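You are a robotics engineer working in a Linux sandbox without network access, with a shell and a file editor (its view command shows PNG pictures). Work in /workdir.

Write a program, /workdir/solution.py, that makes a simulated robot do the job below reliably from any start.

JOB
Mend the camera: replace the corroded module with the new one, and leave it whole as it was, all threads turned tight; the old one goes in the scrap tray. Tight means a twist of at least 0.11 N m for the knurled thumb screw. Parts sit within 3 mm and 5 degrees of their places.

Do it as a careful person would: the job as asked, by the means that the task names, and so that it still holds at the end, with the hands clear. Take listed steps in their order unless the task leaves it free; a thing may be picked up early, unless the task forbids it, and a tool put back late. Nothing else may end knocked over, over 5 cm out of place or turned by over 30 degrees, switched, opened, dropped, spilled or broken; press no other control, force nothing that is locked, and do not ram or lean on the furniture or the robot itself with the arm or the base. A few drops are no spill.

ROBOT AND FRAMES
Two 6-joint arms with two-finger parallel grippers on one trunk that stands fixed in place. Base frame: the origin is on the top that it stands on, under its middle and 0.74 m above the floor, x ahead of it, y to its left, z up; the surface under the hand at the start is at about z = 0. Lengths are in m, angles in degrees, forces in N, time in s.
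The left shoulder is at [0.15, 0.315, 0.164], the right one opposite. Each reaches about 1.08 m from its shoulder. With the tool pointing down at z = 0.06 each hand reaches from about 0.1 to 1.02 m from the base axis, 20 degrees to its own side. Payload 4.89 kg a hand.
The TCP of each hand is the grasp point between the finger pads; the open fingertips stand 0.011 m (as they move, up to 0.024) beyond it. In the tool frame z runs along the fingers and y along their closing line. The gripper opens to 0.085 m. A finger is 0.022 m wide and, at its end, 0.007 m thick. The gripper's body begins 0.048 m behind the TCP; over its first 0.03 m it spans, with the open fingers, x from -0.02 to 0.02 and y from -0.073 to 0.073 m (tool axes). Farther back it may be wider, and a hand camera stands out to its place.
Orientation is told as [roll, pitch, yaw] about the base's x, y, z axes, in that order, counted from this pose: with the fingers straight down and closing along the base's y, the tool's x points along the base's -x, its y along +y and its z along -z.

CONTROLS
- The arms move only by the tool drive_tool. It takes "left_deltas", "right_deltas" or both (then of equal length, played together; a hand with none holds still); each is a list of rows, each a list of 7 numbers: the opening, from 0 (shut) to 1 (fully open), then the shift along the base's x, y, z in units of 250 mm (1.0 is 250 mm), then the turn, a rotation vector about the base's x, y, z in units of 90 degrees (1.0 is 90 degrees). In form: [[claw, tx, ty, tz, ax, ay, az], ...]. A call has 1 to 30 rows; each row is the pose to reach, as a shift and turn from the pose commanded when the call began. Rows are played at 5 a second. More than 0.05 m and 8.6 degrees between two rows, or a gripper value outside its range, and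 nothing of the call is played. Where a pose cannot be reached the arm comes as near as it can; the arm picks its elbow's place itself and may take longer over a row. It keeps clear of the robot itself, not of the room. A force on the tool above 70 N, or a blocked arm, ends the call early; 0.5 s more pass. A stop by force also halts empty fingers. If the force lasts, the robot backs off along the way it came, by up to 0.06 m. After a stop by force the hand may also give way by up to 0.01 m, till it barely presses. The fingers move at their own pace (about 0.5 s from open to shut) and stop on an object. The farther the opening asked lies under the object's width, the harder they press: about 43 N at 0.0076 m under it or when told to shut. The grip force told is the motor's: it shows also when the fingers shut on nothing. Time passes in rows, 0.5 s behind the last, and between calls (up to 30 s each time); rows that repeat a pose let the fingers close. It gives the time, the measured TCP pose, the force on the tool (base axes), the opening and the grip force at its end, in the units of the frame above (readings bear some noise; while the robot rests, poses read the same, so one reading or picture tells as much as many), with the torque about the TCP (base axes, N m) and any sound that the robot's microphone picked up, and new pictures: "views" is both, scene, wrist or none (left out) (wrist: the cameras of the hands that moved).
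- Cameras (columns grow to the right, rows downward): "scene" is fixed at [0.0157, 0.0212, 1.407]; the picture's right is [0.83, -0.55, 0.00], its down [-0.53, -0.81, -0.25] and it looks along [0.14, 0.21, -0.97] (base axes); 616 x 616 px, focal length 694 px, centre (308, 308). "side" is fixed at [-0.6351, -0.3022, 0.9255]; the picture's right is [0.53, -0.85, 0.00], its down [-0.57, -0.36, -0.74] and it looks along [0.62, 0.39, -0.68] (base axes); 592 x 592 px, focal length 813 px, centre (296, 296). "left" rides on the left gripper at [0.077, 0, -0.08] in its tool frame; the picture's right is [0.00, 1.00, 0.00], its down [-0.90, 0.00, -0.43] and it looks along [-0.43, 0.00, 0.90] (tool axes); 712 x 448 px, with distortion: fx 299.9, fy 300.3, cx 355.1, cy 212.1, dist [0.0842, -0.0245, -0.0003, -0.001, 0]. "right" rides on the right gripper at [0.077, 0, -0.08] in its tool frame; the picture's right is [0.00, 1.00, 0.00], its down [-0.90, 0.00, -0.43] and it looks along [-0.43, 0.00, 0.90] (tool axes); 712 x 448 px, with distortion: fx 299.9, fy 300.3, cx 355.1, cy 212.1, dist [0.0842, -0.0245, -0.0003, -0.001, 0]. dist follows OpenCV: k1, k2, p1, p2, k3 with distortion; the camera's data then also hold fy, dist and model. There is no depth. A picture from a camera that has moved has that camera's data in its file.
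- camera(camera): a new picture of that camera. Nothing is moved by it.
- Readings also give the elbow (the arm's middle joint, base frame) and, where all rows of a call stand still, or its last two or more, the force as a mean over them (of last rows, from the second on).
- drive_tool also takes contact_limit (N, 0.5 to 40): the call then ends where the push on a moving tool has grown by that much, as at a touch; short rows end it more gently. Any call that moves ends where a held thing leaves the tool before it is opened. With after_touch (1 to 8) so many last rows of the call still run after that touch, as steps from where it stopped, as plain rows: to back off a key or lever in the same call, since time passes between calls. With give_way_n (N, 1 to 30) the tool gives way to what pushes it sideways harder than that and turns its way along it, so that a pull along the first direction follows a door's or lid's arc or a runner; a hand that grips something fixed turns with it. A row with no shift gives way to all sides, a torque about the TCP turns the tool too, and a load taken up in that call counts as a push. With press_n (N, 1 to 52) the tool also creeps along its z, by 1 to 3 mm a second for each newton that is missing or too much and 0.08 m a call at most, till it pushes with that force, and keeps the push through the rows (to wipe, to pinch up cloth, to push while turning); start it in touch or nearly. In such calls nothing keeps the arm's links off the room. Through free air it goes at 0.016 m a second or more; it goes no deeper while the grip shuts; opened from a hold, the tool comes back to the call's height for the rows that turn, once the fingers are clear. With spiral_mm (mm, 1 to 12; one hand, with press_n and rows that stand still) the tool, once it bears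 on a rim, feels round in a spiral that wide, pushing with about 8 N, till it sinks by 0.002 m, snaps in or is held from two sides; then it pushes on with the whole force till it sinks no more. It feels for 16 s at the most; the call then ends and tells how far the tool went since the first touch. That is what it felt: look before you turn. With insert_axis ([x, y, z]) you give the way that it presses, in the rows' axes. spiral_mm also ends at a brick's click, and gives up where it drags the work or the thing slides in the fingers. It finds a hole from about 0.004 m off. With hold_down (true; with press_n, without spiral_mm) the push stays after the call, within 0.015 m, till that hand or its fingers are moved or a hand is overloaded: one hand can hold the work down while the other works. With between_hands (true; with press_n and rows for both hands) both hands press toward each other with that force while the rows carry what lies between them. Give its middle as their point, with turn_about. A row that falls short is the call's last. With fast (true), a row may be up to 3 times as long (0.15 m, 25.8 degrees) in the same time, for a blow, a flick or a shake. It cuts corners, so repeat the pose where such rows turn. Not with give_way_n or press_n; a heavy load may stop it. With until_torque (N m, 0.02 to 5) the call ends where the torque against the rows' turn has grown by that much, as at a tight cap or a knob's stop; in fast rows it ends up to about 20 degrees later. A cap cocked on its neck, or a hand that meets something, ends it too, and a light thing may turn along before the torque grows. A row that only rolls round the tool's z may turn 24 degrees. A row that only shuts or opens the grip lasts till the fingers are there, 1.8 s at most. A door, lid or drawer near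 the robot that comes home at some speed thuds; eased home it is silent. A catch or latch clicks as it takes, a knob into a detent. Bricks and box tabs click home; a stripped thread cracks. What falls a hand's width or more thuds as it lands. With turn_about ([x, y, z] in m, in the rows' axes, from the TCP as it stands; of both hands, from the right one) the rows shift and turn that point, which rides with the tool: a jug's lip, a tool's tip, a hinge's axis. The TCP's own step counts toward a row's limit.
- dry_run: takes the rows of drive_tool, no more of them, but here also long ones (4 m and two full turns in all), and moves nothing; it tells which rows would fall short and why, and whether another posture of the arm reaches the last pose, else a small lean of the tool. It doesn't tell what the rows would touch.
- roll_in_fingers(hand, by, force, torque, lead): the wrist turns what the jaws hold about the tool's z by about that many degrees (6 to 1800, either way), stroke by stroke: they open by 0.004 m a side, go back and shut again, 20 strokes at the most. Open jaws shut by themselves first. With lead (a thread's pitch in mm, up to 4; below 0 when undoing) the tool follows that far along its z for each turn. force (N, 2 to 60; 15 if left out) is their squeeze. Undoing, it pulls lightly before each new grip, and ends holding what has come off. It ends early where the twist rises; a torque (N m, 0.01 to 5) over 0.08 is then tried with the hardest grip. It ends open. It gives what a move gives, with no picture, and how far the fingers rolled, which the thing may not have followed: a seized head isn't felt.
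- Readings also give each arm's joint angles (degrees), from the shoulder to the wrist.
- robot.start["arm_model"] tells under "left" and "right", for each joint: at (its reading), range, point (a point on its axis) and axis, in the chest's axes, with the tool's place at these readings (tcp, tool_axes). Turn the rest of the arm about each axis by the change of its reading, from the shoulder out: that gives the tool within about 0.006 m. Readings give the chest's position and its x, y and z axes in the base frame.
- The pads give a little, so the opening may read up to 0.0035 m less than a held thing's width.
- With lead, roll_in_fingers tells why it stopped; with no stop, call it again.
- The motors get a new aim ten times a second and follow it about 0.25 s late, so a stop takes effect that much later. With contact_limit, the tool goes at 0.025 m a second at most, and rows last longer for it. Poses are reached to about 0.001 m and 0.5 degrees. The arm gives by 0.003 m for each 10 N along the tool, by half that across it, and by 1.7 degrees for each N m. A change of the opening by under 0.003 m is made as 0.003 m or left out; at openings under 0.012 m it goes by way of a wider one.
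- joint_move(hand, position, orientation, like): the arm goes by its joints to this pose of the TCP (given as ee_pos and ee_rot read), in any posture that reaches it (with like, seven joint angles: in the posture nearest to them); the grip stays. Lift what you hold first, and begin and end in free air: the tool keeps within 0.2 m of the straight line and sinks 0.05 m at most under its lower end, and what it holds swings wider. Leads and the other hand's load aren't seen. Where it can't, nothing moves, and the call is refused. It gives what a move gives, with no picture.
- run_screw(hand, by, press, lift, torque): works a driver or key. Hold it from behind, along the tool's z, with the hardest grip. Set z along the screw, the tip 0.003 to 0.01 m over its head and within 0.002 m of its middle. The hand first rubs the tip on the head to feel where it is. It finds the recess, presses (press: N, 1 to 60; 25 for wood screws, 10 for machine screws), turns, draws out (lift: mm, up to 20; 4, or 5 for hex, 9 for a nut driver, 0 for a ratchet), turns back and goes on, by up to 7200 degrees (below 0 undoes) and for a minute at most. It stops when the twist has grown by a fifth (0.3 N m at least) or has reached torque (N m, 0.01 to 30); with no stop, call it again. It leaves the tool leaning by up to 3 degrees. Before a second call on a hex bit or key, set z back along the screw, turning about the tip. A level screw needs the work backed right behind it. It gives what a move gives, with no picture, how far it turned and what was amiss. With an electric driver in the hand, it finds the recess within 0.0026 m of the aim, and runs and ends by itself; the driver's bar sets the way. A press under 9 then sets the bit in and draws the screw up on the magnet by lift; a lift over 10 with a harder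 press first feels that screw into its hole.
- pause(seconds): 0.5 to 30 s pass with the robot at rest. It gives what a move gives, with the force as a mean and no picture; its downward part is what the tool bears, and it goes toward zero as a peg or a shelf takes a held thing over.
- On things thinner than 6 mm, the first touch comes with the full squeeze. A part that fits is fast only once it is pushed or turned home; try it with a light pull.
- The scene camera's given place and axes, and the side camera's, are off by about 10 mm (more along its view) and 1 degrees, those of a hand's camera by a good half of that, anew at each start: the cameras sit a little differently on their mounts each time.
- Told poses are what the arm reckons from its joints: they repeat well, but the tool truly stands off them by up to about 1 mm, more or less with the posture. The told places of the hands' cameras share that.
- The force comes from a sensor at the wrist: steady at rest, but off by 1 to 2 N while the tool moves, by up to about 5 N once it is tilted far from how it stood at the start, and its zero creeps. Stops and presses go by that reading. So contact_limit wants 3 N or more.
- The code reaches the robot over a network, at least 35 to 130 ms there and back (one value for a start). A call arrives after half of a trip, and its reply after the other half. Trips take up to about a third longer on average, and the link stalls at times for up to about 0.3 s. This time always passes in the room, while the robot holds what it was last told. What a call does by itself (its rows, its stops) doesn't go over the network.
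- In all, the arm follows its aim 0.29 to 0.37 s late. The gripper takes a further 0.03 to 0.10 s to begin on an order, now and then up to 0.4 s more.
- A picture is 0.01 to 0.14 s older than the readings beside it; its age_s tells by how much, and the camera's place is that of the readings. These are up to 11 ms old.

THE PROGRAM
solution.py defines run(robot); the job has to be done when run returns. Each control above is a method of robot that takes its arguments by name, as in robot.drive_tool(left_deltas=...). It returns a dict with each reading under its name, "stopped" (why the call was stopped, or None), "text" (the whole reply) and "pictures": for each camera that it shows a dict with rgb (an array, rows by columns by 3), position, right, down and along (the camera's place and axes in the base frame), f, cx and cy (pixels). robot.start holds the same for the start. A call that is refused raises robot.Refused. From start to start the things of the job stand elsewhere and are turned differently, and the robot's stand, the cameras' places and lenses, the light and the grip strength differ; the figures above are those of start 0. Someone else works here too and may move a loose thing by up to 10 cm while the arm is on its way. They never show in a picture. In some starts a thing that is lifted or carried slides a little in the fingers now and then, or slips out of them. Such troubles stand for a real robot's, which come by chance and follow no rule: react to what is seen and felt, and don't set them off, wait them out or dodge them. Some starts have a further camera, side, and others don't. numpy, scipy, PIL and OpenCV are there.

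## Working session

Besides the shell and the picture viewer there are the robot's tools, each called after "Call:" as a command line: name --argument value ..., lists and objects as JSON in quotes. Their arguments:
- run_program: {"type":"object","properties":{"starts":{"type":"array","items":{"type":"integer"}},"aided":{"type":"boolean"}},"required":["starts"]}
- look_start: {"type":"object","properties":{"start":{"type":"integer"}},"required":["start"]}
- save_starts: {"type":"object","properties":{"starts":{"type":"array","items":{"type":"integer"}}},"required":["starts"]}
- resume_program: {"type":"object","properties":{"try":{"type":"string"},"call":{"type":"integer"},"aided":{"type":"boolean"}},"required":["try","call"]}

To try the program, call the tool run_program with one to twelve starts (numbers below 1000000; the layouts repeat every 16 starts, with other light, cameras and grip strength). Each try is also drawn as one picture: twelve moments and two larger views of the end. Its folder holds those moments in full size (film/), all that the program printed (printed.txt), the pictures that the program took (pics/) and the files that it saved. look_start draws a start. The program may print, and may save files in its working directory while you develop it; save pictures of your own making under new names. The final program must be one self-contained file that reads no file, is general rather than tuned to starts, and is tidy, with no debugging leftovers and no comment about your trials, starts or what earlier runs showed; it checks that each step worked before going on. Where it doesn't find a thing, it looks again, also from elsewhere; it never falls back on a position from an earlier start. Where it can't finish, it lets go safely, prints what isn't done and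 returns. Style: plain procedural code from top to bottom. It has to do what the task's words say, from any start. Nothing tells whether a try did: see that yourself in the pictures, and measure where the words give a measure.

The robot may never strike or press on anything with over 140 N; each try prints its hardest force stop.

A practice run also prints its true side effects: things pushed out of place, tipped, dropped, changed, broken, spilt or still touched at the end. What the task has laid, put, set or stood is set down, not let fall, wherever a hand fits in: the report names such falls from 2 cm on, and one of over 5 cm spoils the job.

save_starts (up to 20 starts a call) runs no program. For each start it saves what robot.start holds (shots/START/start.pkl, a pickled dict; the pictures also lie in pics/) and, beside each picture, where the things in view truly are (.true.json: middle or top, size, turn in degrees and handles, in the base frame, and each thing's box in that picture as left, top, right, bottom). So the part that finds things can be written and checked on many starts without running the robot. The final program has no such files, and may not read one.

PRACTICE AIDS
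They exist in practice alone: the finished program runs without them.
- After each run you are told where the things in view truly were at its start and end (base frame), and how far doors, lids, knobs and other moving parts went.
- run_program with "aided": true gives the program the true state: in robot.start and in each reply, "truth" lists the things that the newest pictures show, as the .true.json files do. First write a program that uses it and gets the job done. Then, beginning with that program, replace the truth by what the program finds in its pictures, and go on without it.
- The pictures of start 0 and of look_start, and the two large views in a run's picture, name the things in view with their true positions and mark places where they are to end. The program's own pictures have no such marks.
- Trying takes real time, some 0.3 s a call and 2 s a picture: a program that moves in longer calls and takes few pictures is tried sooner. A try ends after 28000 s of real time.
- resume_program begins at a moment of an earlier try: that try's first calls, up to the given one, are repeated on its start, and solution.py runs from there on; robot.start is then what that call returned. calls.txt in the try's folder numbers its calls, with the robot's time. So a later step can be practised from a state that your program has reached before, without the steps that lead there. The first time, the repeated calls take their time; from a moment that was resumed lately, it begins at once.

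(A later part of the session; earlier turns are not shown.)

```bash
cd /workdir && sed -n 1,520p dev/p3.py
```

```text
# ---------------------------------------------------------------- moving

STILL, HIGH = (0, 0, 0), 0.41


def play(steps, **options):
    """Drive the working hand by steps (opening, shift, turn). True if it went all the way."""
    hand = S.hand
    rows = [[float(x) for x in (width / OPEN, *np.divide(shift, 0.25), *np.divide(turn, 90))]
            for width, shift, turn in steps]
    S.reply = S.robot.drive_tool(**{hand + '_deltas': rows}, **options)
    whole = not S.reply['stopped'] and 'out of reach' not in S.reply['text']
    S.caution = min(S.caution + 0.004 * ('would meet' in S.reply['text']), 0.008)
    S.width[hand], S.snapped = steps[-1][0], S.snapped or 'snap' in S.reply['text']
    _, shift, turn = steps[-1]
    if whole:
        S.aim[hand] = nudged(S.aim[hand], shift, turn)
    elif "on the row's line" in S.reply['text'] and norm(shift) > 0:
        share = np.clip((measured(hand) - S.aim[hand])[:3, 3] @ shift / norm(shift) ** 2, 0, 1)
        S.aim[hand] = nudged(S.aim[hand], share * shift, share * turn)
    else:
        S.aim[hand] = measured(hand)
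    if S.held and opening() < S.held.width - 0.004:
        name, S.last_seen[S.held.name] = S.held.name, held_pose()
        S.held = None
        raise Trouble('the %s slipped out of the fingers' % name)
    return whole


def opening():
    return S.reply[S.hand + '_gripper_width']


def held_pose():
    return measured(S.hand) @ S.held.in_tool


def force():
    return np.array(S.reply[S.hand + '_force'])


def set_fingers(width):
    play([(width, STILL, STILL)] * 3)


def follow(poses, width=None, **options):
    """Drive through these poses, one to a row."""
    width = S.width[S.hand] if width is None else width
    poses = list(poses) + [poses[-1]]
    while poses:
        steps = []
        while poses and len(steps) < 30 and (not steps or norm(steps[-1][2]) < 110):
            steps.append((width, *difference(S.aim[S.hand], poses.pop(0))))
        if not play(steps, **options):
            return False
    return True


def straight(T, step=0.02, **options):
    start = S.aim[S.hand]
    shift, turn = difference(start, T)
    count = int(max(norm(shift) / step, norm(turn) / 6)) + 1
    return follow([nudged(start, shift * k / count, turn * k / count) for k in range(1, count + 1)], **options)


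def shift_by(shift, step=0.02, **options):
    return straight(nudged(S.aim[S.hand], shift), step, **options)


def resync():
    """Take out half of what the hand, hanging free, stands off from its aim."""
    shift, turn = difference(S.aim[S.hand], measured(S.hand))
    S.aim[S.hand] = nudged(S.aim[S.hand], shift / 2, turn / 2)


def go(T, width=None):
    """Bring the working hand to T by a clear way."""
    hand = S.hand
    width = S.width[hand] if width is None else width
    end = inverse(hand, T)
    if end is None:
        raise Trouble('a pose is out of the reach of the %s arm' % hand)
    resync()
    load = carried(S.held.name, S.held.in_tool) if S.held else ()
    stops = route(hand, joints_now(hand), end, S.held.width if S.held else max(width, opening()), load)
    for start, stop in zip(stops, stops[1:]):
        way, poses = [forward(hand, joints)[0] for joints in between(hand, start, stop)], [S.aim[hand]]
        for this, ahead in zip(way, way[1:] + [None]):
            if ahead is None or not close(poses[-1], ahead, 0.036, 7):
                poses.append(this)
        if not follow(poses[1:], width):
            raise Trouble('the %s arm was held up on its way' % hand)
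        resync()


def take_over(hand):
    """Make this the working hand; the other one gets out of its way."""
    if hand != S.hand:
        go(forward(S.hand, S.parked[S.hand])[0])
        S.hand = hand
    if hand not in S.mount:
        survey_board()
    move_board(S.boards[hand])


def perch(hand, heading):
    return pose(S.base[hand] * (1, 1, 0) + apply(pose(yaw=heading), (0.35, 0, HIGH)), heading) @ FINGERS_DOWN


def plan_parking(hand):
    """A pose high up in which this arm leaves the board to the other one."""
    column = balls_along(S.things['board'][:3, 3], S.things['board'][:3, 3] + 0.6 * UP, 0.05)
    places = [perch(hand, heading) for heading in range(0, 360, 20)]
    options = []
    for cost, T in [(0, measured(hand))] + [(3 - 2 * norm(T[:3, 3] - S.base[other(hand)]), T) for T in places]:
        joints = inverse(hand, T)
        if joints is not None:
            room = [apart(balls, column) for balls in arm_balls(hand, joints, OPEN)[2:]]
            options.append((cost - 20 * (min(min(room), 0.2) + min(room[-1], 0.2)), [(T, OPEN, ())], joints))
    joints = choose(options, hands=[hand])[1]
    return joints_now(hand) if joints is None else joints


# ---------------------------------------------------------------- looking

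def turned(T, span=360, step=20):
    return [pose(yaw=turn) @ T for turn in range(0, span, step)]


RESTS = {
    **{name: turned(pose((0, 0, 0.015), pitch=90)) + turned(pose((0, 0, 0.021)), 180) for name in MODULES},
    **{name: turned(pose((0, 0, 0.008), pitch=90)) + [pose((0, 0, 0.015), pitch=180)] for name in SCREWS},
    'shroud': [np.eye(4)] + turned(pose((0, 0, 0.025), pitch=90)), 'ring': [np.eye(4)],
    'cover': turned(np.eye(4), 180), 'tray': turned(np.eye(4), 180)}
FIXED = ('table', 'wall', 'board', 'holders', 'unseen')
SURE = 0.55


def photo(camera=None):
    camera = camera or S.hand
    return view_of(S.robot.camera(camera=camera)['pictures'][camera], camera)


def look_at(point, distance, yaw=None, unlike=()):
    """A picture of this point, from another side than those pictures. None if no hand can get there.

    With a yaw, it is taken by the working hand from about that side.
    """
    sight_line = [balls_along((0.077, 0, -0.08), (0.012, 0, distance - 0.05), 0.008)]
    options = []
    for turn in range(0, 360, 15):
        for pitch, roll in ((0, 0), (20, 0), (-20, 0), (0, 20), (0, -20), (40, 0), (-40, 0)):
            T = backed(pose(point, turn, pitch, roll) @ FINGERS_DOWN, distance)
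            cost = (abs(pitch) + abs(roll)) / 40 + (0 if yaw is None else abs(wrapped(turn - yaw)) / 25)
            cost += sum(max(3 - 14 * norm(apply(T, sight_line[0][0, :3]) - view.told[:3, 3]), 0) for view in unlike)
            options.append((cost, [(T, OPEN, sight_line)], T))
    hand, T = choose(options, ('cover', 'shroud', 'tray'), [S.hand] + [other(S.hand)] * (yaw is None), 30)
    if T is None:
        return None
    if hand != S.hand:
        take_over(hand)
    go(T, OPEN)
    return photo()


def move_board(T):
    """Put the board at T, with all that belongs to it."""
    change = T @ inv(S.things['board'])
    for name in [name for name in S.things if name in FIXED or seated(name)]:
        S.things[name] = change @ S.things[name]


def assembly():
    """The names and the solids of the board and of the parts that sit on it."""
    names = ['board'] + [name for name in SEATS if seated(name)]
    return names, [s for name in names for s in placed(MODELS[name], inv(S.things['board']) @ S.things[name])]


def survey_board():
    """Measure the board and how the working hand's camera sits, from high up and then from nearby."""
    views = []
    for distance, yaws in ((0.34, (0, 120, 240)), (0.15, (270, 180, 90, 0))):
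        for k, yaw in enumerate(yaws):
            point = apply(S.things['board'], (0.06 if k % 2 else -0.06, 0, 0.02))
            views.append(look_at(point, distance, yaw_of(S.things['board']) + yaw))
        views = [view for view in views if view is not None]
        names, solids = assembly()
        backs, guesses = [], []
        for view in views:
            back = backdrop(view, names)
            _, T = climb([back], solids, S.things['board'], UPRIGHT, 0.004 if S.hand in S.mount else 0.016, 6)
            if likeness(back, solids, T) > SURE:
                backs.append(back)
                guesses.append(T)
        T, share = refine(backs, solids, S.things['board'], FLAT, guesses) if len(backs) > 1 else (None, 0)
        if share < 0.4:
            S.mount.pop(S.hand, None)
            raise Trouble('the camera on its board could not be made out')
        move_board(T)
        if 'unseen' in S.things:
            survey_table(views)
    S.boards[S.hand] = S.things['board']
    for view in views:
        update_map(backdrop(view))


def facing(views, T):
    """T or T turned end for end, whichever suits the two holders beside the board."""
    backs = [backdrop(view, ('holders',)) for view in views]
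    return max((T, T @ pose(yaw=180)), key=lambda T: sum(gain(back, MODELS['holders'], T) for back in backs))


def survey_table(views):
    """Find the leaflet behind the board, the tray and the new module, as far as these pictures show them."""
    move_board(facing(views, S.things['board']))
    backs, solids = [backdrop(view, ('leaflet',)) for view in views], MODELS['leaflet']
    starts = [S.things['board'] @ pose((x, y, 0), turn)
              for x in (-0.15, 0, 0.15) for y in (0.25, 0.35) for turn in (-20, 0, 20)]
    best, T = max((climb(backs, solids, T, FLAT, 0.04, 5) for T in starts), key=lambda result: result[0])
    beside = [T @ pose(apply(pose(yaw=turn), (0.02, 0, 0))) for turn in range(0, 360, 90)]
    if best > 5000 and all(sum(gain(back, solids, T) for back in backs) < best - 300 for T in beside):
        S.things['leaflet'] = T
        del S.things['unseen']
    for name in ('tray', 'new module'):
        found = [entry for view in views for entry in sightings(name, backdrop(view, (name,)), SURE)]
        if found:
            S.things[name] = max(found, key=lambda entry: entry[0])[1]


def board_guesses():
    """Where the board may be: by the pictures of the start, then by looking round with each hand."""
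    solids = MODELS['board'] + placed(MODELS['cover'], pose((0, 0, SEATS['cover'])))
    for attempt in range(9):
        S.things = {'stand': np.eye(4)}
        if attempt == 0:
            views = S.first_views
        else:
            S.hand = list(SIDES)[attempt % 2]
            heading = -SIDES[S.hand] * 40 * (attempt // 2)
            go(perch(S.hand, heading), OPEN)
            views = [photo(), photo('scene')]
        found = [entry for view in views for entry in detect(backdrop(view), solids, turned(np.eye(4), 180, 30))]
        if found and max(entry[0] for entry in found) > SURE:
            yield facing(views, max(found, key=lambda entry: entry[0])[1])


def find_bench():
    for hand in SIDES:
        S.hand = hand
        shift_by(max(HIGH - S.aim[hand][2, 3], 0) * UP, 0.035)
        S.parked[hand] = joints_now(hand)
    for T in board_guesses():
        S.things.update({name: T for name in FIXED})
        S.things.update({name: seat(name) for name in SEATS if name != 'new module'})
        S.hands = sorted(SIDES, key=lambda hand: norm(S.base[hand] - T[:3, 3]))
        S.hand, S.map_centre, S.map = S.hands[0], T[:3, 3], np.zeros(MAP_SIDE ** 2, int)
        try:
            survey_board()
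        except Trouble as trouble:
            print('Looking again:', trouble)
            continue
        near, far = S.hands
        S.parked[near] = joints_now(near)
        S.parked[far] = plan_parking(far)
        S.parked[near] = plan_parking(near)
        if np.abs(S.parked[far] - joints_now(far)).max() > 3:
            S.hand = far
            take_over(near)
        return
    raise Trouble('the camera was not found')


def fitted(name, back, T, step):
    """The likeness and the pose of a thing that is roughly at T."""
    free = FLAT[:2] if name in ROUND and abs(T[2, 2]) > 0.99 else FLAT
    _, T = climb([back], MODELS[name], T, free, step)
    T, _ = refine([back], MODELS[name], T, free)
    return likeness(back, MODELS[name], T), T


def sightings(name, back, least):
    """Where this picture shows the thing resting on the table, with at least that likeness, as (likeness, pose)."""
    room = surroundings(S.hand, (name, 'table', 'unseen'))
    found = [fitted(name, back, T, 0.002) for like, T in detect(back, MODELS[name], RESTS[name]) if like > least - 0.15]
    return [(like, T) for like, T in found
            if like > least and distances(room, np.array([[*T[:2, 3], 0.006, 0]])).min() > -0.003]


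def resting(name, T, place, turns):
    """Poses of the thing as it is at T, but level, standing on this place and turned by these angles."""
    upward = T[2, :3] * (np.abs(T[2, :3]) == np.abs(T[2, :3]).max())
    if name in ROUND:
        upward = T[2, :3] * ((0, 0, 1) if abs(T[2, 2]) > 0.7 else (1, 1, 0))
    tilt = np.cross(T[:3, :3] @ upward / norm(upward), UP)
    level = nudged(T, -T[:3, 3], np.degrees(np.arcsin(norm(tilt))) * tilt / max(norm(tilt), 1e-9))
    level[2, 3] -= corners_of(name, level)[:, 2].min()
    return [pose(place, turn) @ level for turn in turns]


def levelled(name, T):
    return resting(name, T, T[:3, 3] * (1, 1, 0), [0])[0]


def note(name, T):
    """Note that the thing is at T. Of the ways round that look alike, it is taken to have turned the least."""
    before = S.things.get(name, S.last_seen.get(name, T))
    alike = [T @ pose(yaw=turn) for turn in range(0, 360, 15 if name in SCREWS else 2 if name in ROUND else 180)]
    S.things[name] = min(alike, key=lambda T: norm(difference(before, T)[1]))


def sight(name, view):
    """Note where this picture shows the thing: where it is expected, or else anywhere. True if it does."""
    back = backdrop(view, (name,))
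    like, T = fitted(name, back, S.things[name], 0.003)
    if like < SURE + 0.1 and name not in SCREWS:
        like, T = max([(like, T)] + sightings(name, back, SURE + 0.1), key=lambda entry: entry[0])
    if like < SURE:
        return False
    note(name, T)
    update_map(backdrop(view))
    return True


def lose(name):
    if name in S.things:
        S.last_seen[name] = S.things.pop(name)


def attitudes(name):
    """Ways in which a thing may have come to lie."""
    if name in ('cover', 'tray'):
        return turned(np.eye(4), 180, 15)
    if name in SCREWS:
        return turned(pose(pitch=90)) + [pose(pitch=180)]
    return [pose(yaw=turn, pitch=tilt) @ pose(yaw=spin) for tilt in (0, 30, 60, 90, 120)
            for turn in range(0, 360 if tilt else 1, 30) for spin in range(0, 1 if name in ROUND else 180, 45)]


def borne(name, T):
    """True if a thing at T would neither float nor stick in another one. The base has a well at its middle."""
    corners, room = corners_of(name, T), surroundings(S.hand, ('unseen',))
    gap = (distances(room, np.c_[corners, np.zeros(len(corners))]).min(1) + room.berths).min()
    if name in SCREWS:
        return -0.005 < gap < 0.005 or close(T, seat(name), 0.003, 181)
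    return -0.006 < gap < 0.014 or norm((T - seat('cover'))[:2, 3]) < 0.035 and 0.02 < T[2, 3] < 0.08


def right_way_round(name, backs, solids, T):
    """Tell the ends of a round part apart: the shroud's by their widths, the ring's by the lamps on its top."""
    ways = [judged(backs, solids, T @ pose(pitch=turn)) for turn in (0, 180)]
    if name == 'shroud':
        return max(ways, key=lambda entry: entry[0])
    lamps, vote = disc(None, 26, 0, 0, edge='rim').edge, 0
    for back in backs:
        to_camera = inv(eye(back.view)) @ T
        toward = inv(to_camera)[2, 3] / norm(to_camera[:3, 3])
        spots = pixels(back.view, apply(to_camera, lamps + 0.005 * np.sign(toward) * UP))
        columns, rows = np.clip(np.round(spots), 0, np.array(back.known.shape[::-1]) - 1).astype(int).T
        green = back.view.suits[COLOURS.index('green'), rows, columns].astype(float)
        vote += toward ** 3 * ((0.8 - green) * back.known[rows, columns]).mean()
    return ways[int(vote < 0)]


def locate(name, views, point):
    """How surely, and where, these pictures show a thing that lies anyhow near this point."""
    backs, free = [backdrop(view) for view in views], UPRIGHT if name in SCREWS else FREE
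    for back in backs if name not in SCREWS else ():
        back.usual[~back.known], back.known = 0.6, ~back.hidden
    middle = pose(middle_of(MODELS[name]))
    solids = placed(MODELS[name], inv(middle))
    found = [fit_freely(backs, solids, [nudged(T, place) for T in attitudes(name)], free)
             for place in gathered(backs, solids, point)]
    if name in SEATS and norm((seat(name)[:3, 3] - point)[:2]) < 0.1:
        home = seat(name) @ middle
        found += [judged(backs, solids, home, free), fit_freely(backs, solids, [home], free)]
    if name in ('shroud', 'ring'):
        found = [right_way_round(name, backs, solids, T) for _, T in found]
    found = [(sure, T @ inv(middle)) for sure, T in found]
    return max([(sure, T) for sure, T in found if borne(name, T)], key=lambda entry: entry[0], default=(0, None))


def examine(name, point):
    """Look at this place from three sides, and note how the thing lies there. True if it is there."""
    for _ in range(2):
        point, views = np.array([*point[:2], 0.03]), []
        for _ in range(3):
            views += filter(None, [look_at(point, 0.13, unlike=views)])
        sure, T = locate(name, views, point) if len(views) > 1 else (0, None)
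        if sure < SURE - 0.15 or norm((T[:3, 3] - point)[:2]) < 0.05:
            break
        point = T[:3, 3]
    if sure < SURE:
        return False
    rests, within = [levelled(name, T)], 0.004 if name in SCREWS else 0.0025
    if name in SEATS:
        turn = yaw_of(inv(seat(name)) @ T)
        rests.append(seat(name) @ pose(yaw=turn if name in ROUND else 180 * round(turn / 180)))
    note(name, next((rest for rest in rests if close(rest, T, within, 6 if name in MODULES else 2.5)), T))
    return True


def search(name):
    """Look for a thing: where it was last, where the scene camera suggests, then all over the table."""
    lose(name)
    last = S.last_seen.get(name, S.things['board'])[:3, 3] * (1, 1, 0)
    if name in S.last_seen and examine(name, last):
        return
    hints = [T[:3, 3] for _, T in sightings(name, backdrop(photo('scene')), SURE)]
    grid = [apply(S.things['board'], (x, y, 0))
            for x in np.arange(-0.48, 0.5, 0.16) for y in np.arange(-0.21, 0.4, 0.16)]
    for point in hints + sorted(grid, key=lambda point: norm(point - last)):
        view = look_at(point, 0.24)
        found = [] if view is None else sightings(name, backdrop(view), SURE - 0.2)
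        like, T = max(found, key=lambda entry: entry[0], default=(0, None))
        if found and examine(name, T[:3, 3]):
            return
        if like > SURE + 0.2 and name not in SCREWS:
            return note(name, T)
    raise Trouble('the %s was not found' % name)


def look_again(name):
    """Make sure of where a thing is, by a look from nearby."""
    before = S.things.get(name)
    view = None if before is None else look_at(before[:3, 3], 0.17)
    if before is None or (view is not None and not (sight(name, view) and close(before, S.things[name], 0.02, 30))):
        search(name)


# ---------------------------------------------------------------- the thumb screws

LOOSE, FIRM = HEAD + 0.011, HEAD - 0.009
OVER_HEAD, TIGHT = 0.0275, 0.17


def swing_round(point):
    """A hand that can turn a screw at this point, and the widest run of poses for it, anticlockwise."""
    for least in (11, 5):
        for hand in S.hands:
            room, runs, before = surroundings(hand, ('cover', *SCREWS)), [[]], None
            for yaw in range(0, 720, 12):
                T = pose(point, yaw) @ FINGERS_DOWN
                if crowding(room, hand, T, LOOSE) == np.inf:
                    runs.append([])
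                    continue
                wrist = inverse(hand, T)[5]
                if runs[-1] and abs(wrist - before) > 20:
                    runs.append([])
                runs[-1].append(T)
                before = wrist
            run = max(runs, key=len)
            if len(run) >= least:
                spare = max(len(run) - 25, 0)
                return hand, run[spare // 2:][:25]
    raise Trouble('a thumb screw is out of reach')


def reach_screw(name):
    """Put the open fingers round this screw's head. Gives the poses between which the hand may turn."""
    take_over(swing_round(seat(name)[:3, 3] + OVER_HEAD * UP)[0])
    hand, run = swing_round(seat(name)[:3, 3] + OVER_HEAD * UP)
    _, entry = choose([(0, [(backed(T, 0.055), LOOSE, ())], k) for k, T in enumerate(run)], hands=[hand])
    if entry is None or hand != S.hand:
        raise Trouble('the %s is out of reach' % name)
    go(backed(run[entry], 0.055), LOOSE)
    if not (straight(backed(run[entry], 0.025)) and straight(run[entry], 0.004, contact_limit=8)):
        raise Trouble('the fingers do not fit round the %s' % name)
    return SimpleNamespace(name=name, first=run[0], span=12 * (len(run) - 1), at=12 * entry)


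def roll(screw, to, width, rise=0, **options):
    """Turn the hand about the screw to this angle within its run. True if it got there."""
    name, start, by = screw.name, S.aim[S.hand], to - screw.at
    undone = np.clip(S.undone[name] + by * (width == FIRM), 0, THREAD)
    shift = np.r_[screw.first[:2, 3], SEATS[name] + OVER_HEAD + PITCH * undone / 360 + rise] - start[:3, 3]
    count = int(abs(by) / 23.5) + 1
    steps = [(width, shift * k / count, UP * by * k / count) for k in (0, *range(count + 1))]
    whole = play(steps, **options)
    now = to if whole else screw.at + by / 2 + wrapped(yaw_of(S.aim[S.hand]) - yaw_of(start) - by / 2)
    if width == FIRM:
        if abs(opening() - HEAD) > 0.003:
            lose(name)
            raise Trouble('the fingers missed the %s' % name)
        S.undone[name] += now - screw.at
        S.things[name] = seat(name)
    screw.at = now
    return whole


def leave_screw():
    set_fingers(LOOSE)
    shift_by(0.055 * UP)


def feel_screw(screw):
    """Pinch the head from two sides, which tells more exactly than pictures where the board is."""
    for at in (screw.at, 0 if screw.at > screw.span / 2 else screw.span):
        at = screw.at + np.clip(at - screw.at, -90, 90)
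        if not (roll(screw, at, LOOSE) and roll(screw, at, FIRM)):
            raise Trouble('the hand is held up at a thumb screw')
        tool = measured(S.hand)
        screw.first = nudged(screw.first, tool[:3, 1] * (tool[:3, 1] @ (tool - screw.first)[:3, 3]) * (1, 1, 0))
    felt = S.felt[S.hand, screw.name] = screw.first[:3, 3] * (1, 1, 0)
    left, right = (S.felt.get((S.hand, name)) for name in SCREWS)
    board = S.things['board']
    if left is not None and right is not None:
        board = pose(yaw=np.degrees(np.arctan2(*(right - left)[1::-1])))
    S.boards[S.hand] = nudged(board, felt - apply(board, (SCREWS[screw.name], 0, 0)))
    move_board(S.boards[S.hand])


def undo_screw(name):
    """Turn a thumb screw off its thread, and leave it standing in its hole."""
    screw = reach_screw(name)
    if not S.undone[name]:
        feel_screw(screw)
    for extra in range(0, 1801, 360):
        while S.undone[name] < THREAD + extra:
```

```bash
cd /workdir && sed -n 520,1060p dev/p3.py
```

```text
        while S.undone[name] < THREAD + extra:
            if not (roll(screw, 0, LOOSE) and roll(screw, screw.span, FIRM)):
                raise Trouble('the %s does not turn' % name)
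        low = S.aim[S.hand]
        free = shift_by(0.004 * UP, 0.001, contact_limit=6) and abs(opening() - HEAD) < 0.003
        straight(low)
        if free:
            S.undone[name] = THREAD
            return leave_screw()
    raise Trouble('the %s does not come off' % name)


def twist():
    return S.reply[S.hand + '_torque'][2]


def twist_home(screw):
    """Turn a screw on in small steps till it is tight. False if it turns easily."""
    roll(screw, min(screw.span, max(screw.at, 130)), LOOSE)
    idle = []
    for _ in range(3):
        set_fingers(LOOSE)
        idle.append(twist())
    readings = [0, 0]
    while screw.at > 5 and (len(readings) < 14 or np.mean(readings[-4:]) > 0.04):
        roll(screw, screw.at - (5 if readings[-1] < TIGHT - 0.04 else 2), FIRM)
        readings.append(twist() - np.mean(idle))
        if min(readings[-2:]) >= TIGHT:
            print('The %s is tightened to %.2f N m.' % (screw.name, readings[-1]))
            return True
    return False


def tighten_screw(name):
    if not seated(name):
        bring(name, 'seat')
    screw = reach_screw(name)
    for _ in range(60):
        if not roll(screw, screw.span, LOOSE):
            raise Trouble('the hand is held up at the %s' % name)
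        if not roll(screw, 0, FIRM, -0.0005, until_torque=0.07) and S.undone[name] < THREAD / 3 and twist_home(screw):
            S.undone[name] = 0
            return leave_screw()
        if S.undone[name] < -900:
            break
    S.undone[name] = THREAD
    S.things[name] = seat(name)
    raise Trouble('the %s does not take its thread' % name)


# ---------------------------------------------------------------- the parts

ROUND_GRIPS = {'cover': (0.058, 0.011), 'shroud': (0.050, 0.011), 'ring': (0.038, 0.002)}
CARRY, HOVER, GIVE = 0.082, 0.06, 0.0003
PECKS = np.array([STILL] + [apply(pose(yaw=turn), (0.0012 * k, 0, 0)) for k in (1, 2) for turn in range(0, 360, 60 // k)])


def grips(name):
    """Ways to hold a part: its lean from the part's axis, the tool in the part's frame, the width, a cost."""
    found = []

    def add(yaw, across, along, lean, width, cost, twist=0):
        frame = pose(yaw=yaw) @ pose((across, 0, along), pitch=lean) @ pose(yaw=twist)
        for side in (0, 180):
            tool = backed(frame @ pose(yaw=side) @ FINGERS_DOWN, fingertips(width))
            found.append(SimpleNamespace(yaw=yaw, lean=lean, tool=tool, width=width, cost=cost))

    if name in SCREWS:
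        for lean, across, along in ((35, 2.2, 4), (45, 1, 5.5), (55, -0.5, 6.7), (70, -3, 9), (90, -5, 9.5),
                                    (110, -3, 9), (135, 1, 12.5), (160, -2, 9.7), (180, 0, 12), (180, 4, 12)):
            for yaw in range(0, 360, 15):
                add(yaw, across / 1000, along / 1000, lean, HEAD, (lean > 55) + (across > 3) + (lean != 45) / 2)
        return found
    if name in ROUND_GRIPS:
        width, height = ROUND_GRIPS[name]
        for yaw in range(0, 360, 15):
            crosswise = 1.5 * abs(np.sin(np.radians(yaw))) * (name == 'cover')  # the camera would see little of it
            add(yaw, 0, height + 0.003 * (yaw >= 180), 0, width, 2 * (yaw >= 180) + crosswise)
            for lean in (20,) if name == 'cover' else (20, 45, 135):
                sine = np.sin(np.radians(lean))
                along = height + 0.011 * sine if lean < 90 else {'shroud': 0.004, 'ring': 0}[name]
                add(yaw, -0.007 * sine, along, lean, width, 3)
        return found
    for yaw in range(0, 360, 90):
        for lean in (0, 7, 14, 35, 40, 45, 50, 55, 65, 75, 90, 105, 120, 135):
            across = np.interp(lean, (0, 15, 30, 45, 60, 90, 135), (0, -4, -4, -5, -7, -9, -5)) / 1000
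            along = np.interp(lean, (0, 30, 45, 60, 90, 135), (-8, -4.5, -2.5, -1, -5, -6)) / 1000
            add(yaw, across, along, lean, 0.030, min(lean / 7, 1.5) if lean < 15 else 0.7 + abs(lean - 45) / 100)
        add(yaw, 0, -0.004, 0, 0.030, 3)
    for yaw in range(0, 360, 15):
        for lean in (30, 45, 60, 75, 90):
            sine = np.sin(np.radians(lean))
            add(yaw, -0.004 * sine, 0.0045 + 0.011 * sine, lean, 0.013, 1.4)
        add(yaw, -0.005, 0, 90, 0.042, 2.2, twist=90)
    return found


GRIPS = {name: grips(name) for name in SEATS}


def open_for(width):
    return width + (0.016 if width > 0.045 else 0.011)


def raised(name, T):
    """The part at T, lifted to where it is carried."""
    return nudged(T, max(CARRY - corners_of(name, T)[:, 2].min(), 0.01) * UP)


def steady(name, T):
    """True if a part at T sits in its seat, or rests flat on the table."""
    return close(T, seat(name), 0.003, 181) and T[2, 2] > 0.999 or close(T, levelled(name, T), 0.001, 1)


def way_options(name, start, goals, to_seat):
    """Options for taking a part from start, from above, to one of the goals (cost, pose)."""
    options, lifted = [], raised(name, start)
    goals = [(cost, goal, raised(name, goal)) for cost, goal in goals]
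    for grip in GRIPS[name]:
        tool, cant = start @ grip.tool, abs((start @ grip.tool)[2, 1])
        if tool[2, 2] > -0.4 or cant > {HEAD: 0.14, 0.030: 0.6}.get(grip.width, 0.95):
            continue
        if to_seat and grip.lean > (55 if name in SCREWS else 15):
            continue
        cant += 3 * sum(close(tool, failed, 0.012, 20) for failed in S.bad_grips)
        wide, load = open_for(grip.width), carried(name, inv(grip.tool))
        taking = [(tool, wide, ()), (backed(tool, HOVER), wide, ()), (lifted @ grip.tool, grip.width, load)]
        spin = pose(yaw=-grip.yaw if name in SCREWS else 0)
        for cost, goal, above in goals:
            end = goal @ spin @ grip.tool
            leaving = [(end, grip.width + 0.008, ()), (above @ spin @ grip.tool, grip.width, load),
                       (backed(end, HOVER), grip.width + 0.008, ())]
            if to_seat and name in MODULES:
                leaving.append((nudged(end, -0.016 * UP), None, ()))
            low_camera = -2 * min(tool[2, 0], end[2, 0], 0) * (name in SCREWS)
            if end[2, 2] < -0.4:
                options.append((cost + grip.cost + cant + low_camera, taking + leaving, (grip, goal @ spin)))
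    return options


def seat_goals(name):
    turns = [0] if name == 'cover' else range(0, 360, 15 if name in SCREWS else 30 if name in ROUND else 180)
    return [(0.5 * (turn > 0) * (name in ROUND_GRIPS), seat(name) @ pose(yaw=turn)) for turn in turns]


def tray_goals(start):
    """The old module set on the tray's floor the way it stands or lies now."""
    middle = S.things['tray'][:3, 3] + 0.004 * UP
    return [(0, T) for T in resting('old module', start, middle, range(0, 360, 30))]


def free_places(name, T, turns):
    """Goals (cost, pose) on bare table for a part that is now at T."""
    bare = cv2.distanceTransform((S.map > 0).reshape(MAP_SIDE, -1).astype(np.uint8), cv2.DIST_L2, 5) * MAP_CELL
    cells = np.arange(MAP_SIDE ** 2).reshape(MAP_SIDE, -1)[::4, ::4].ravel()
    points = map_points()[cells[bare.ravel()[cells] > 0.03]]
    room = surroundings(S.hand, (name, 'table', 'unseen'))
    shunned = [(apply(S.things['board'], (x, 0, 0)), 0.11) for x in (-0.12, 0.12)]
    shunned += [(S.things[key][:3, 3], reach) for key, reach in (('new module', 0.2), ('tray', 0.15))
                if key in S.things and key != name and not seated(key)]
    shunned += [(S.base[hand] * (1, 1, 0), 0.26) for hand in SIDES] + [(place, 0.1) for place in S.bad_places]
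    costs = 8 * norm(points - T[:3, 3], axis=1)
    for centre, reach in shunned:
        costs += 40 * np.maximum(reach - norm(points - centre, axis=1), 0)
    goals = []
    for shape in resting(name, T, STILL, turns):
        outline = corners_of(name, shape)[::5 if name in ROUND_GRIPS else 3] * (1, 1, 0)
        all_points = (points[:, None] + outline).reshape(-1, 3)
        index = np.clip(np.round((all_points - S.map_centre)[:, :2] / MAP_CELL).astype(int) + MAP_SIDE // 2, 0, MAP_SIDE - 1)
        spare = bare[index[:, 0], index[:, 1]].reshape(len(points), -1).min(1)
        total = costs + (60 * np.maximum(0.06 - spare, 0) if name in MODULES else 40 * np.maximum(0.03 - spare, 0))
        taken = []
        for k in np.argsort(total):
            balls = np.c_[points[k] + outline + 0.01 * UP, np.zeros(len(outline))]
            if spare[k] > 0.012 and all(norm(points[k] - place) > 0.05 for place in taken) \
                    and distances(room, np.vstack([balls, [*points[k], 0]])).min() > 0.018:
                taken.append(points[k])
                goals.append((total[k], nudged(shape, points[k])))
                if len(taken) == 6:
                    break
    return sorted(goals, key=lambda goal: goal[0])


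def plan(name, where):
    """The hand, the grip and the goal for bringing a part to the 'seat', the 'tray' or the 'table', or a 'stage'.

    A part goes into its seat with the fingers pointing down, and onto the table upright. Where it can't from the
    way it lies, the goal is a stage from which it can, or failing that, one from which it can be stood up.
    A screw is held aslant, and lies on the table. One that stands on its head is set down so that it tips over.
    """
    start = S.things[name]
    upright = pose(start[:3, 3], yaw_of(start))
    lying = start if start[2, 2] > -0.7 else start @ pose(pitch=90)
    if name in SCREWS:
        upright = lying = upright @ pose(pitch=-90)
    if name in SCREWS and start[2, 2] < -0.7:
        goals = [(cost, nudged(goal @ pose(pitch=-30), 0.009 * UP))
                 for cost, goal in free_places(name, lying, range(0, 360, 30))]
        hand, found = choose(way_options(name, start, goals, False), (name,))
        if found:
            return (hand, *found, 'stage')
    for hands in [[hand] for hand in S.hands] if where == 'seat' else [S.hands]:
        if where == 'seat':
            goals, rests = seat_goals(name), [upright, lying, None]
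        elif where == 'table':
            turns = (0, 45, -45, 90, -90) if min(start[2, 2], upright[2, 2]) > 0.9 else range(0, 360, 30)
            goals, rests = free_places(name, upright, turns), [lying, None]
        else:
            goals, rests = tray_goals(start), [upright, None]
        target = where
        for rest in rests:
            to_seat = target == 'seat'
            if steady(name, start) or not to_seat:
                options = way_options(name, start, goals, to_seat)
                hand, found = choose(options, (name,), S.hands if rest is None else hands)
                if found:
                    return (hand, *found, target)
            if rest is not None:
                stages = (stage for stage in free_places(name, rest, range(0, 360, 30))
                          if choose(way_options(name, stage[1], goals, to_seat), (name,), hands, 1)[1])
                goals, target = list(islice(stages, 24)), 'stage'
    raise Trouble('there is no room to move the %s' % name)


def pick(name, grip):
    """Take a part from the pose above it, and lift it."""
    start, from_seat = S.things[name], seated(name)
    tool, plugged = start @ grip.tool, name in MODULES and from_seat
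    lose(name)
    S.bad_grips.append(tool)
    straight(backed(tool, 0.022))
    if not straight(tool, 0.003, contact_limit=6) and not close(measured(S.hand), tool, 0.003, 3):
        raise Trouble('the fingers came down on something at the %s' % name)
    set_fingers(max(grip.width - 0.009, 0))
    if abs(opening() - grip.width) > 0.003:
        raise Trouble('the fingers missed the %s' % name)
    S.bad_grips.pop()
    in_tool = inv(measured(S.hand)) @ start
    in_tool[1, 3] = inv(grip.tool)[1, 3]
    if name in MODULES:
        in_tool[:3, :3] = grip.tool[:3, :3].T
    S.held = SimpleNamespace(name=name, width=opening(), in_tool=in_tool, from_seat=from_seat)
    if name in SCREWS and from_seat:
        S.undone[name] = THREAD - 360  # till it has proved to be free
    if not shift_by((0.026 if plugged else 0.016) * UP, 0.002, **({} if plugged else {'contact_limit': 12})) \
            or force()[2] < -12:
        straight(tool, 0.004)
        S.held, S.things[name] = None, start
        raise Trouble('the %s is stuck' % name)
    if name in SCREWS:
        S.undone[name] = THREAD
    if not straight(raised(name, start) @ grip.tool):
        raise Trouble('the hand was held up while lifting the %s' % name)


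def check_hold(view, finely):
    """See how the held part sits in the fingers. Go by that if it has slid, or if it is wanted finely.

    A part that comes from its seat is known to sit true, and so shows how far the camera errs.
    """
    held = S.held
    if held.name not in ROUND_GRIPS:
        return
    back = backdrop(view, (held.name,))
    back.known = ~back.hidden
    back.view = SimpleNamespace(**{**vars(view), 'told': inv(measured(S.hand)) @ view.told})
    free = (0, 1, 2, 4, 5) if held.name == 'cover' else (0, 1, 2, 4)
    fits = [refine([back], MODELS[held.name], held.in_tool, free)]
    fits += [refine([back], MODELS[held.name], nudged(held.in_tool, (0, 0, out), (0, pitch, 0)), free, None, (12, 6, 3, 2))
             for out, pitch in ((0, 0), (0, 10), (0, -10), (-0.006, 0), (0.006, 0), (0.012, 0), (0.018, 0))]
    T, share = max(fits, key=lambda fit: fit[1] - 0.05 * (not close(fit[0], held.in_tool, 0.003, 4)))
    if share < 0.7:
        return
    if held.from_seat and close(T, held.in_tool, 0.003, 2.5):
        S.camera_errs[S.hand, held.name] = difference(T, held.in_tool)
    T = nudged(T, *S.camera_errs.get((S.hand, held.name), (STILL, STILL)))
    T[1, 3] = held.in_tool[1, 3]
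    if finely or not close(T, held.in_tool, 0.003, 4):
        held.in_tool = T


def carry_to(goals):
    """Carry the held part to above the best of these goals (cost, pose). Gives that goal."""
    held = S.held
    grip, load = inv(held.in_tool), carried(held.name, held.in_tool)
    _, goal = choose([(cost, [(goal @ grip, held.width + 0.008, ()), (raised(held.name, goal) @ grip, held.width, load)],
                       goal) for cost, goal in goals], hands=[S.hand])
    if goal is None:
        raise Trouble('there is no room to put down the %s as it is held' % held.name)
    go(raised(held.name, goal) @ grip)
    return goal


def height_over(goal):
    return held_pose()[2, 3] - goal[2, 3]


def let_go():
    held, S.last_seen[S.held.name] = S.held, held_pose()
    S.held = None
    set_fingers(held.width + 0.008)


def draw_back():
    straight(backed(S.aim[S.hand], HOVER))


def lower(goal, free_above):
    """Lower the held part toward the goal till it bears on something. Gives its height over the goal."""
    if height_over(goal) < free_above or shift_by((free_above - height_over(goal)) * UP, 0.005, contact_limit=6):
        shift_by(-(height_over(goal) + 0.008) * UP, 0.002, contact_limit=4)
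    return height_over(goal)


def set_down(goal):
    """Lower the held part onto the table or into the tray, and let go."""
    name = S.held.name
    if lower(goal, 0.018) > 0.018:
        S.bad_places.append(goal[:3, 3])
        raise Trouble('something is in the way under the %s' % name)
    let_go()
    draw_back()
    T = nudged(goal, (S.last_seen[name] - goal)[:3, 3] * (1, 1, 0))
    S.things[name] = levelled(name, T) if name in SCREWS else T


def ease_in(goal, free_above, idle):
    """Lower the held part as far as it goes with a light push, giving way where it is pushed aside."""
    height = lower(goal, free_above)
    for _ in range(4):
        if height < 0.002:
            break
        aside = (force() - idle) * (1, 1, 0)
        shift_by(aside * min(GIVE, 0.001 / max(norm(aside), 0.1)) * (norm(aside) > 1.5))
        shift_by(-(height + 0.003) * UP, 0.002, contact_limit=8)
        before, height = height, height_over(goal)
        if before - height < 0.0007:
            break
    return height


def plug_in(goal, idle):
    """Push the held module down step by step, giving way sideways, and ease off. Gives its height over the goal."""
    for _ in range(30):
        load, height = force() - idle, height_over(goal)
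        if height < -0.002 or load[2] > (29 if S.snapped else 31 if height > 0.0048 else 45):
            break
        shift_by(load * (1, 1, 0) * GIVE / 3 - 0.0013 * UP)
    height = height_over(goal)
    shift_by(max((force() - idle)[2] - 4, 0) * GIVE * UP)
    return height


def is_fast(goal, idle):
    """Try the held module with a light pull."""
    for _ in range(8):
        pull = (idle - force())[2]
        if height_over(goal) > 0.0025:
            break
        if pull > 2.5:
            return True
        shift_by((min(pull + 15, 4) - pull) * GIVE * UP)
    return False


def press_cover():
    """Press the cover home with the open fingertips. True if they find it flat on the base."""
    for push in (8, 16):
        shift_by(-0.014 * UP, 0.001, contact_limit=push)
        if apply(measured(S.hand), (0, 0, fingertips(opening())))[2] < SEATS['cover'] + 0.008 + 0.002:
            return True
    return False


def put_in(goal):
    """Lower the held part into its seat, trying round about if it catches, and let go."""
    name, aim, idle = S.held.name, S.aim[S.hand], force()
    S.snapped, mouth = False, 0.007 if name in SCREWS else 0.002
    for k, peck in enumerate(1.5 * PECKS[:7] if name in MODULES else PECKS):
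        if k:
            shift_by(0.003 * UP)
            straight(nudged(aim, peck + (S.aim[S.hand] - aim)[2, 3] * UP))
        height = ease_in(goal, 0.1 if k else 0.022 if name in ('ring', *SCREWS) else 0.015, idle)
        if name in MODULES and height < 0.0075:
            height = plug_in(goal, idle)
        if height < mouth:
            break
    if height > mouth or (name in MODULES and not (S.snapped and is_fast(goal, idle))):
        if name in MODULES:  # its plug, which is hard to see, may stand crosswise
            S.held.in_tool = S.held.in_tool @ pose(yaw=90)
        raise Trouble('the %s does not go into its place' % name)
    let_go()
    if name == 'cover' and not press_cover():
        raise Trouble('the cover does not lie flat on the base')
    draw_back()
    S.things[name] = goal


def in_tray():
    """True if the old module lies in the tray."""
    corners = corners_of('old module', inv(S.things['tray']) @ S.things['old module'])
    return (np.abs(corners[:, :2]) < (0.066, 0.051)).all() and corners[:, 2].min() < 0.01


def shift_part(name, grip, goal, target):
    """Take the part from the pose above it, bring it to the goal, and see that it is there."""
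    pick(name, grip)
    if target == 'seat' and name == 'cover':
        check_hold(photo(), True)
    carry_to([(0, goal)])
    view, before = photo(), held_pose()
    check_hold(view, target == 'seat' and name in ROUND)
    if target == 'tray':
        if not sight('tray', view):
            lose('tray')
            raise Trouble('the tray is not where it was')
        if norm((S.things['tray'] - goal)[:2, 3]) > 0.01:
            goal = carry_to(tray_goals(goal))
    if not close(before, held_pose(), 0.0002, 0.2):
        carry_to([(0, goal)])
    (put_in if target == 'seat' else set_down)(goal)
    back = backdrop(photo(), (name,))
    back.known = ~back.hidden
    like, T = fitted(name, back, S.things[name], 0.002)
    if like < SURE - 0.1 or not close(T, S.things[name], 0.004 if target == 'seat' else 0.01, 15):
        lose(name)
        if not examine(name, T[:3, 3]):
            S.things[name] = S.last_seen[name]


def bring(name, where):
    """Bring a part to its 'seat', into the 'tray' or onto the 'table'."""
    for _ in range(8):
        if where == 'tray':
            look_again('tray')
        if not seated(name):
            look_again(name)
        if where == 'tray' and in_tray():
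            return
        if where == 'seat' and name in SCREWS and seated(name):
            return
        if name in SCREWS and seated(name) and S.undone[name] < THREAD:
            undo_screw(name)
        hand, grip, goal, target = plan(name, where)
        known = hand in S.mount
        take_over(hand)
        if not known:
            continue
        start = S.things[name]
        go(backed(start @ grip.tool, HOVER), open_for(grip.width))
        if steady(name, start) and not seated(name):
            if not sight(name, photo()):
                lose(name)
            if name not in S.things or not close(start, S.things[name], 0.008, 10):
                continue
        shift_part(name, grip, goal, target)
        if target == where and (seated(name) if where == 'seat' else where == 'table' or in_tray()):
            return
    raise Trouble('the %s could not be brought to the %s' % (name, where))


def recover():
    """After a mishap: lay down what the hand holds, and lift the hand clear."""
    for _ in range(3):
        try:
            if S.held:
                name, T = S.held.name, held_pose()
                shift_by((raised(name, T) - T)[2, 3] * UP)
                check_hold(photo(), False)
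                rests = [T, S.last_seen[name]]
                if name in SCREWS:
                    rests = [pose(pitch=-90) @ pose(yaw=90 - np.degrees(np.arctan2(*S.held.in_tool[1, 1::-1])) + side)
                             for side in (0, 180)]
                goals = [goal for rest in rests
                         for goal in free_places(name, nudged(rest, (T - rest)[:3, 3]), range(0, 360, 30))]
                set_down(carry_to(goals))
        except Trouble as trouble:
            print('Mishap:', trouble)
    if S.held:
        name, S.last_seen[S.held.name], S.held = S.held.name, held_pose(), None
        shift_by(-(corners_of(name, S.last_seen[name])[:, 2].min() + 0.01) * UP, 0.004, contact_limit=4)
    set_fingers(min(max(opening() + 0.008, S.width[S.hand]), OPEN))
    shift_by(max(0.15 - S.aim[S.hand][2, 3], 0) * UP)


# ---------------------------------------------------------------- the job

def begin(robot):
    S.robot, S.reply, S.random = robot, robot.start, np.random.default_rng(0)
    chest = np.array(S.reply['chest axes']).T
    S.base = {hand: S.reply['chest position'] + chest @ S.reply['arm_model'][hand]['point'][0] for hand in SIDES}
    S.aim = {hand: measured(hand) for hand in SIDES}
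    S.width = {hand: OPEN for hand in SIDES}
    S.things, S.last_seen, S.camera_errs, S.mount, S.parked = {'stand': np.eye(4)}, {}, {}, {}, {}
    S.hand, S.held, S.bad_places, S.caution, S.boards, S.felt = 'left', None, [], 0, {}, {}
    S.undone, S.bad_grips, S.snapped = {name: 0 for name in SCREWS}, [], False
    S.first_views = [view_of(picture, camera) for camera, picture in S.reply['pictures'].items()]


def attempt(action, *arguments):
    """Do a step, with a few more tries after a mishap."""
    S.caution = 0
    for tries_left in range(5, -1, -1):
        try:
            return action(*arguments)
        except Trouble as trouble:
            print('Mishap:', trouble)
            recover()
            if not tries_left:
                raise


def job():
    steps = [('find the camera', find_bench)]
    steps += [('find the %s' % name, look_again, name) for name in ('new module', 'tray')]
    steps += [('take off the %s' % name, bring, name, 'table') for name in (*SCREWS, 'cover', 'shroud', 'ring')]
    steps += [('scrap the old module', bring, 'old module', 'tray')]
    steps += [('fit the %s' % name, bring, name, 'seat') for name in ('new module', 'ring', 'shroud', 'cover', *SCREWS)]
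    steps += [('tighten the %s' % name, tighten_screw, name) for name in reversed(SCREWS)]
    return steps


def run(robot):
    begin(robot)
    steps = job()
    while steps:
        try:
            attempt(*steps[0][1:])
        except (Trouble, robot.Refused) as trouble:
            print('Stopped: %s. Not done: %s.' % (trouble, '; '.join(step[0] for step in steps)))
            return
        print('Done:', steps.pop(0)[0])
    print('The camera is mended.')
```

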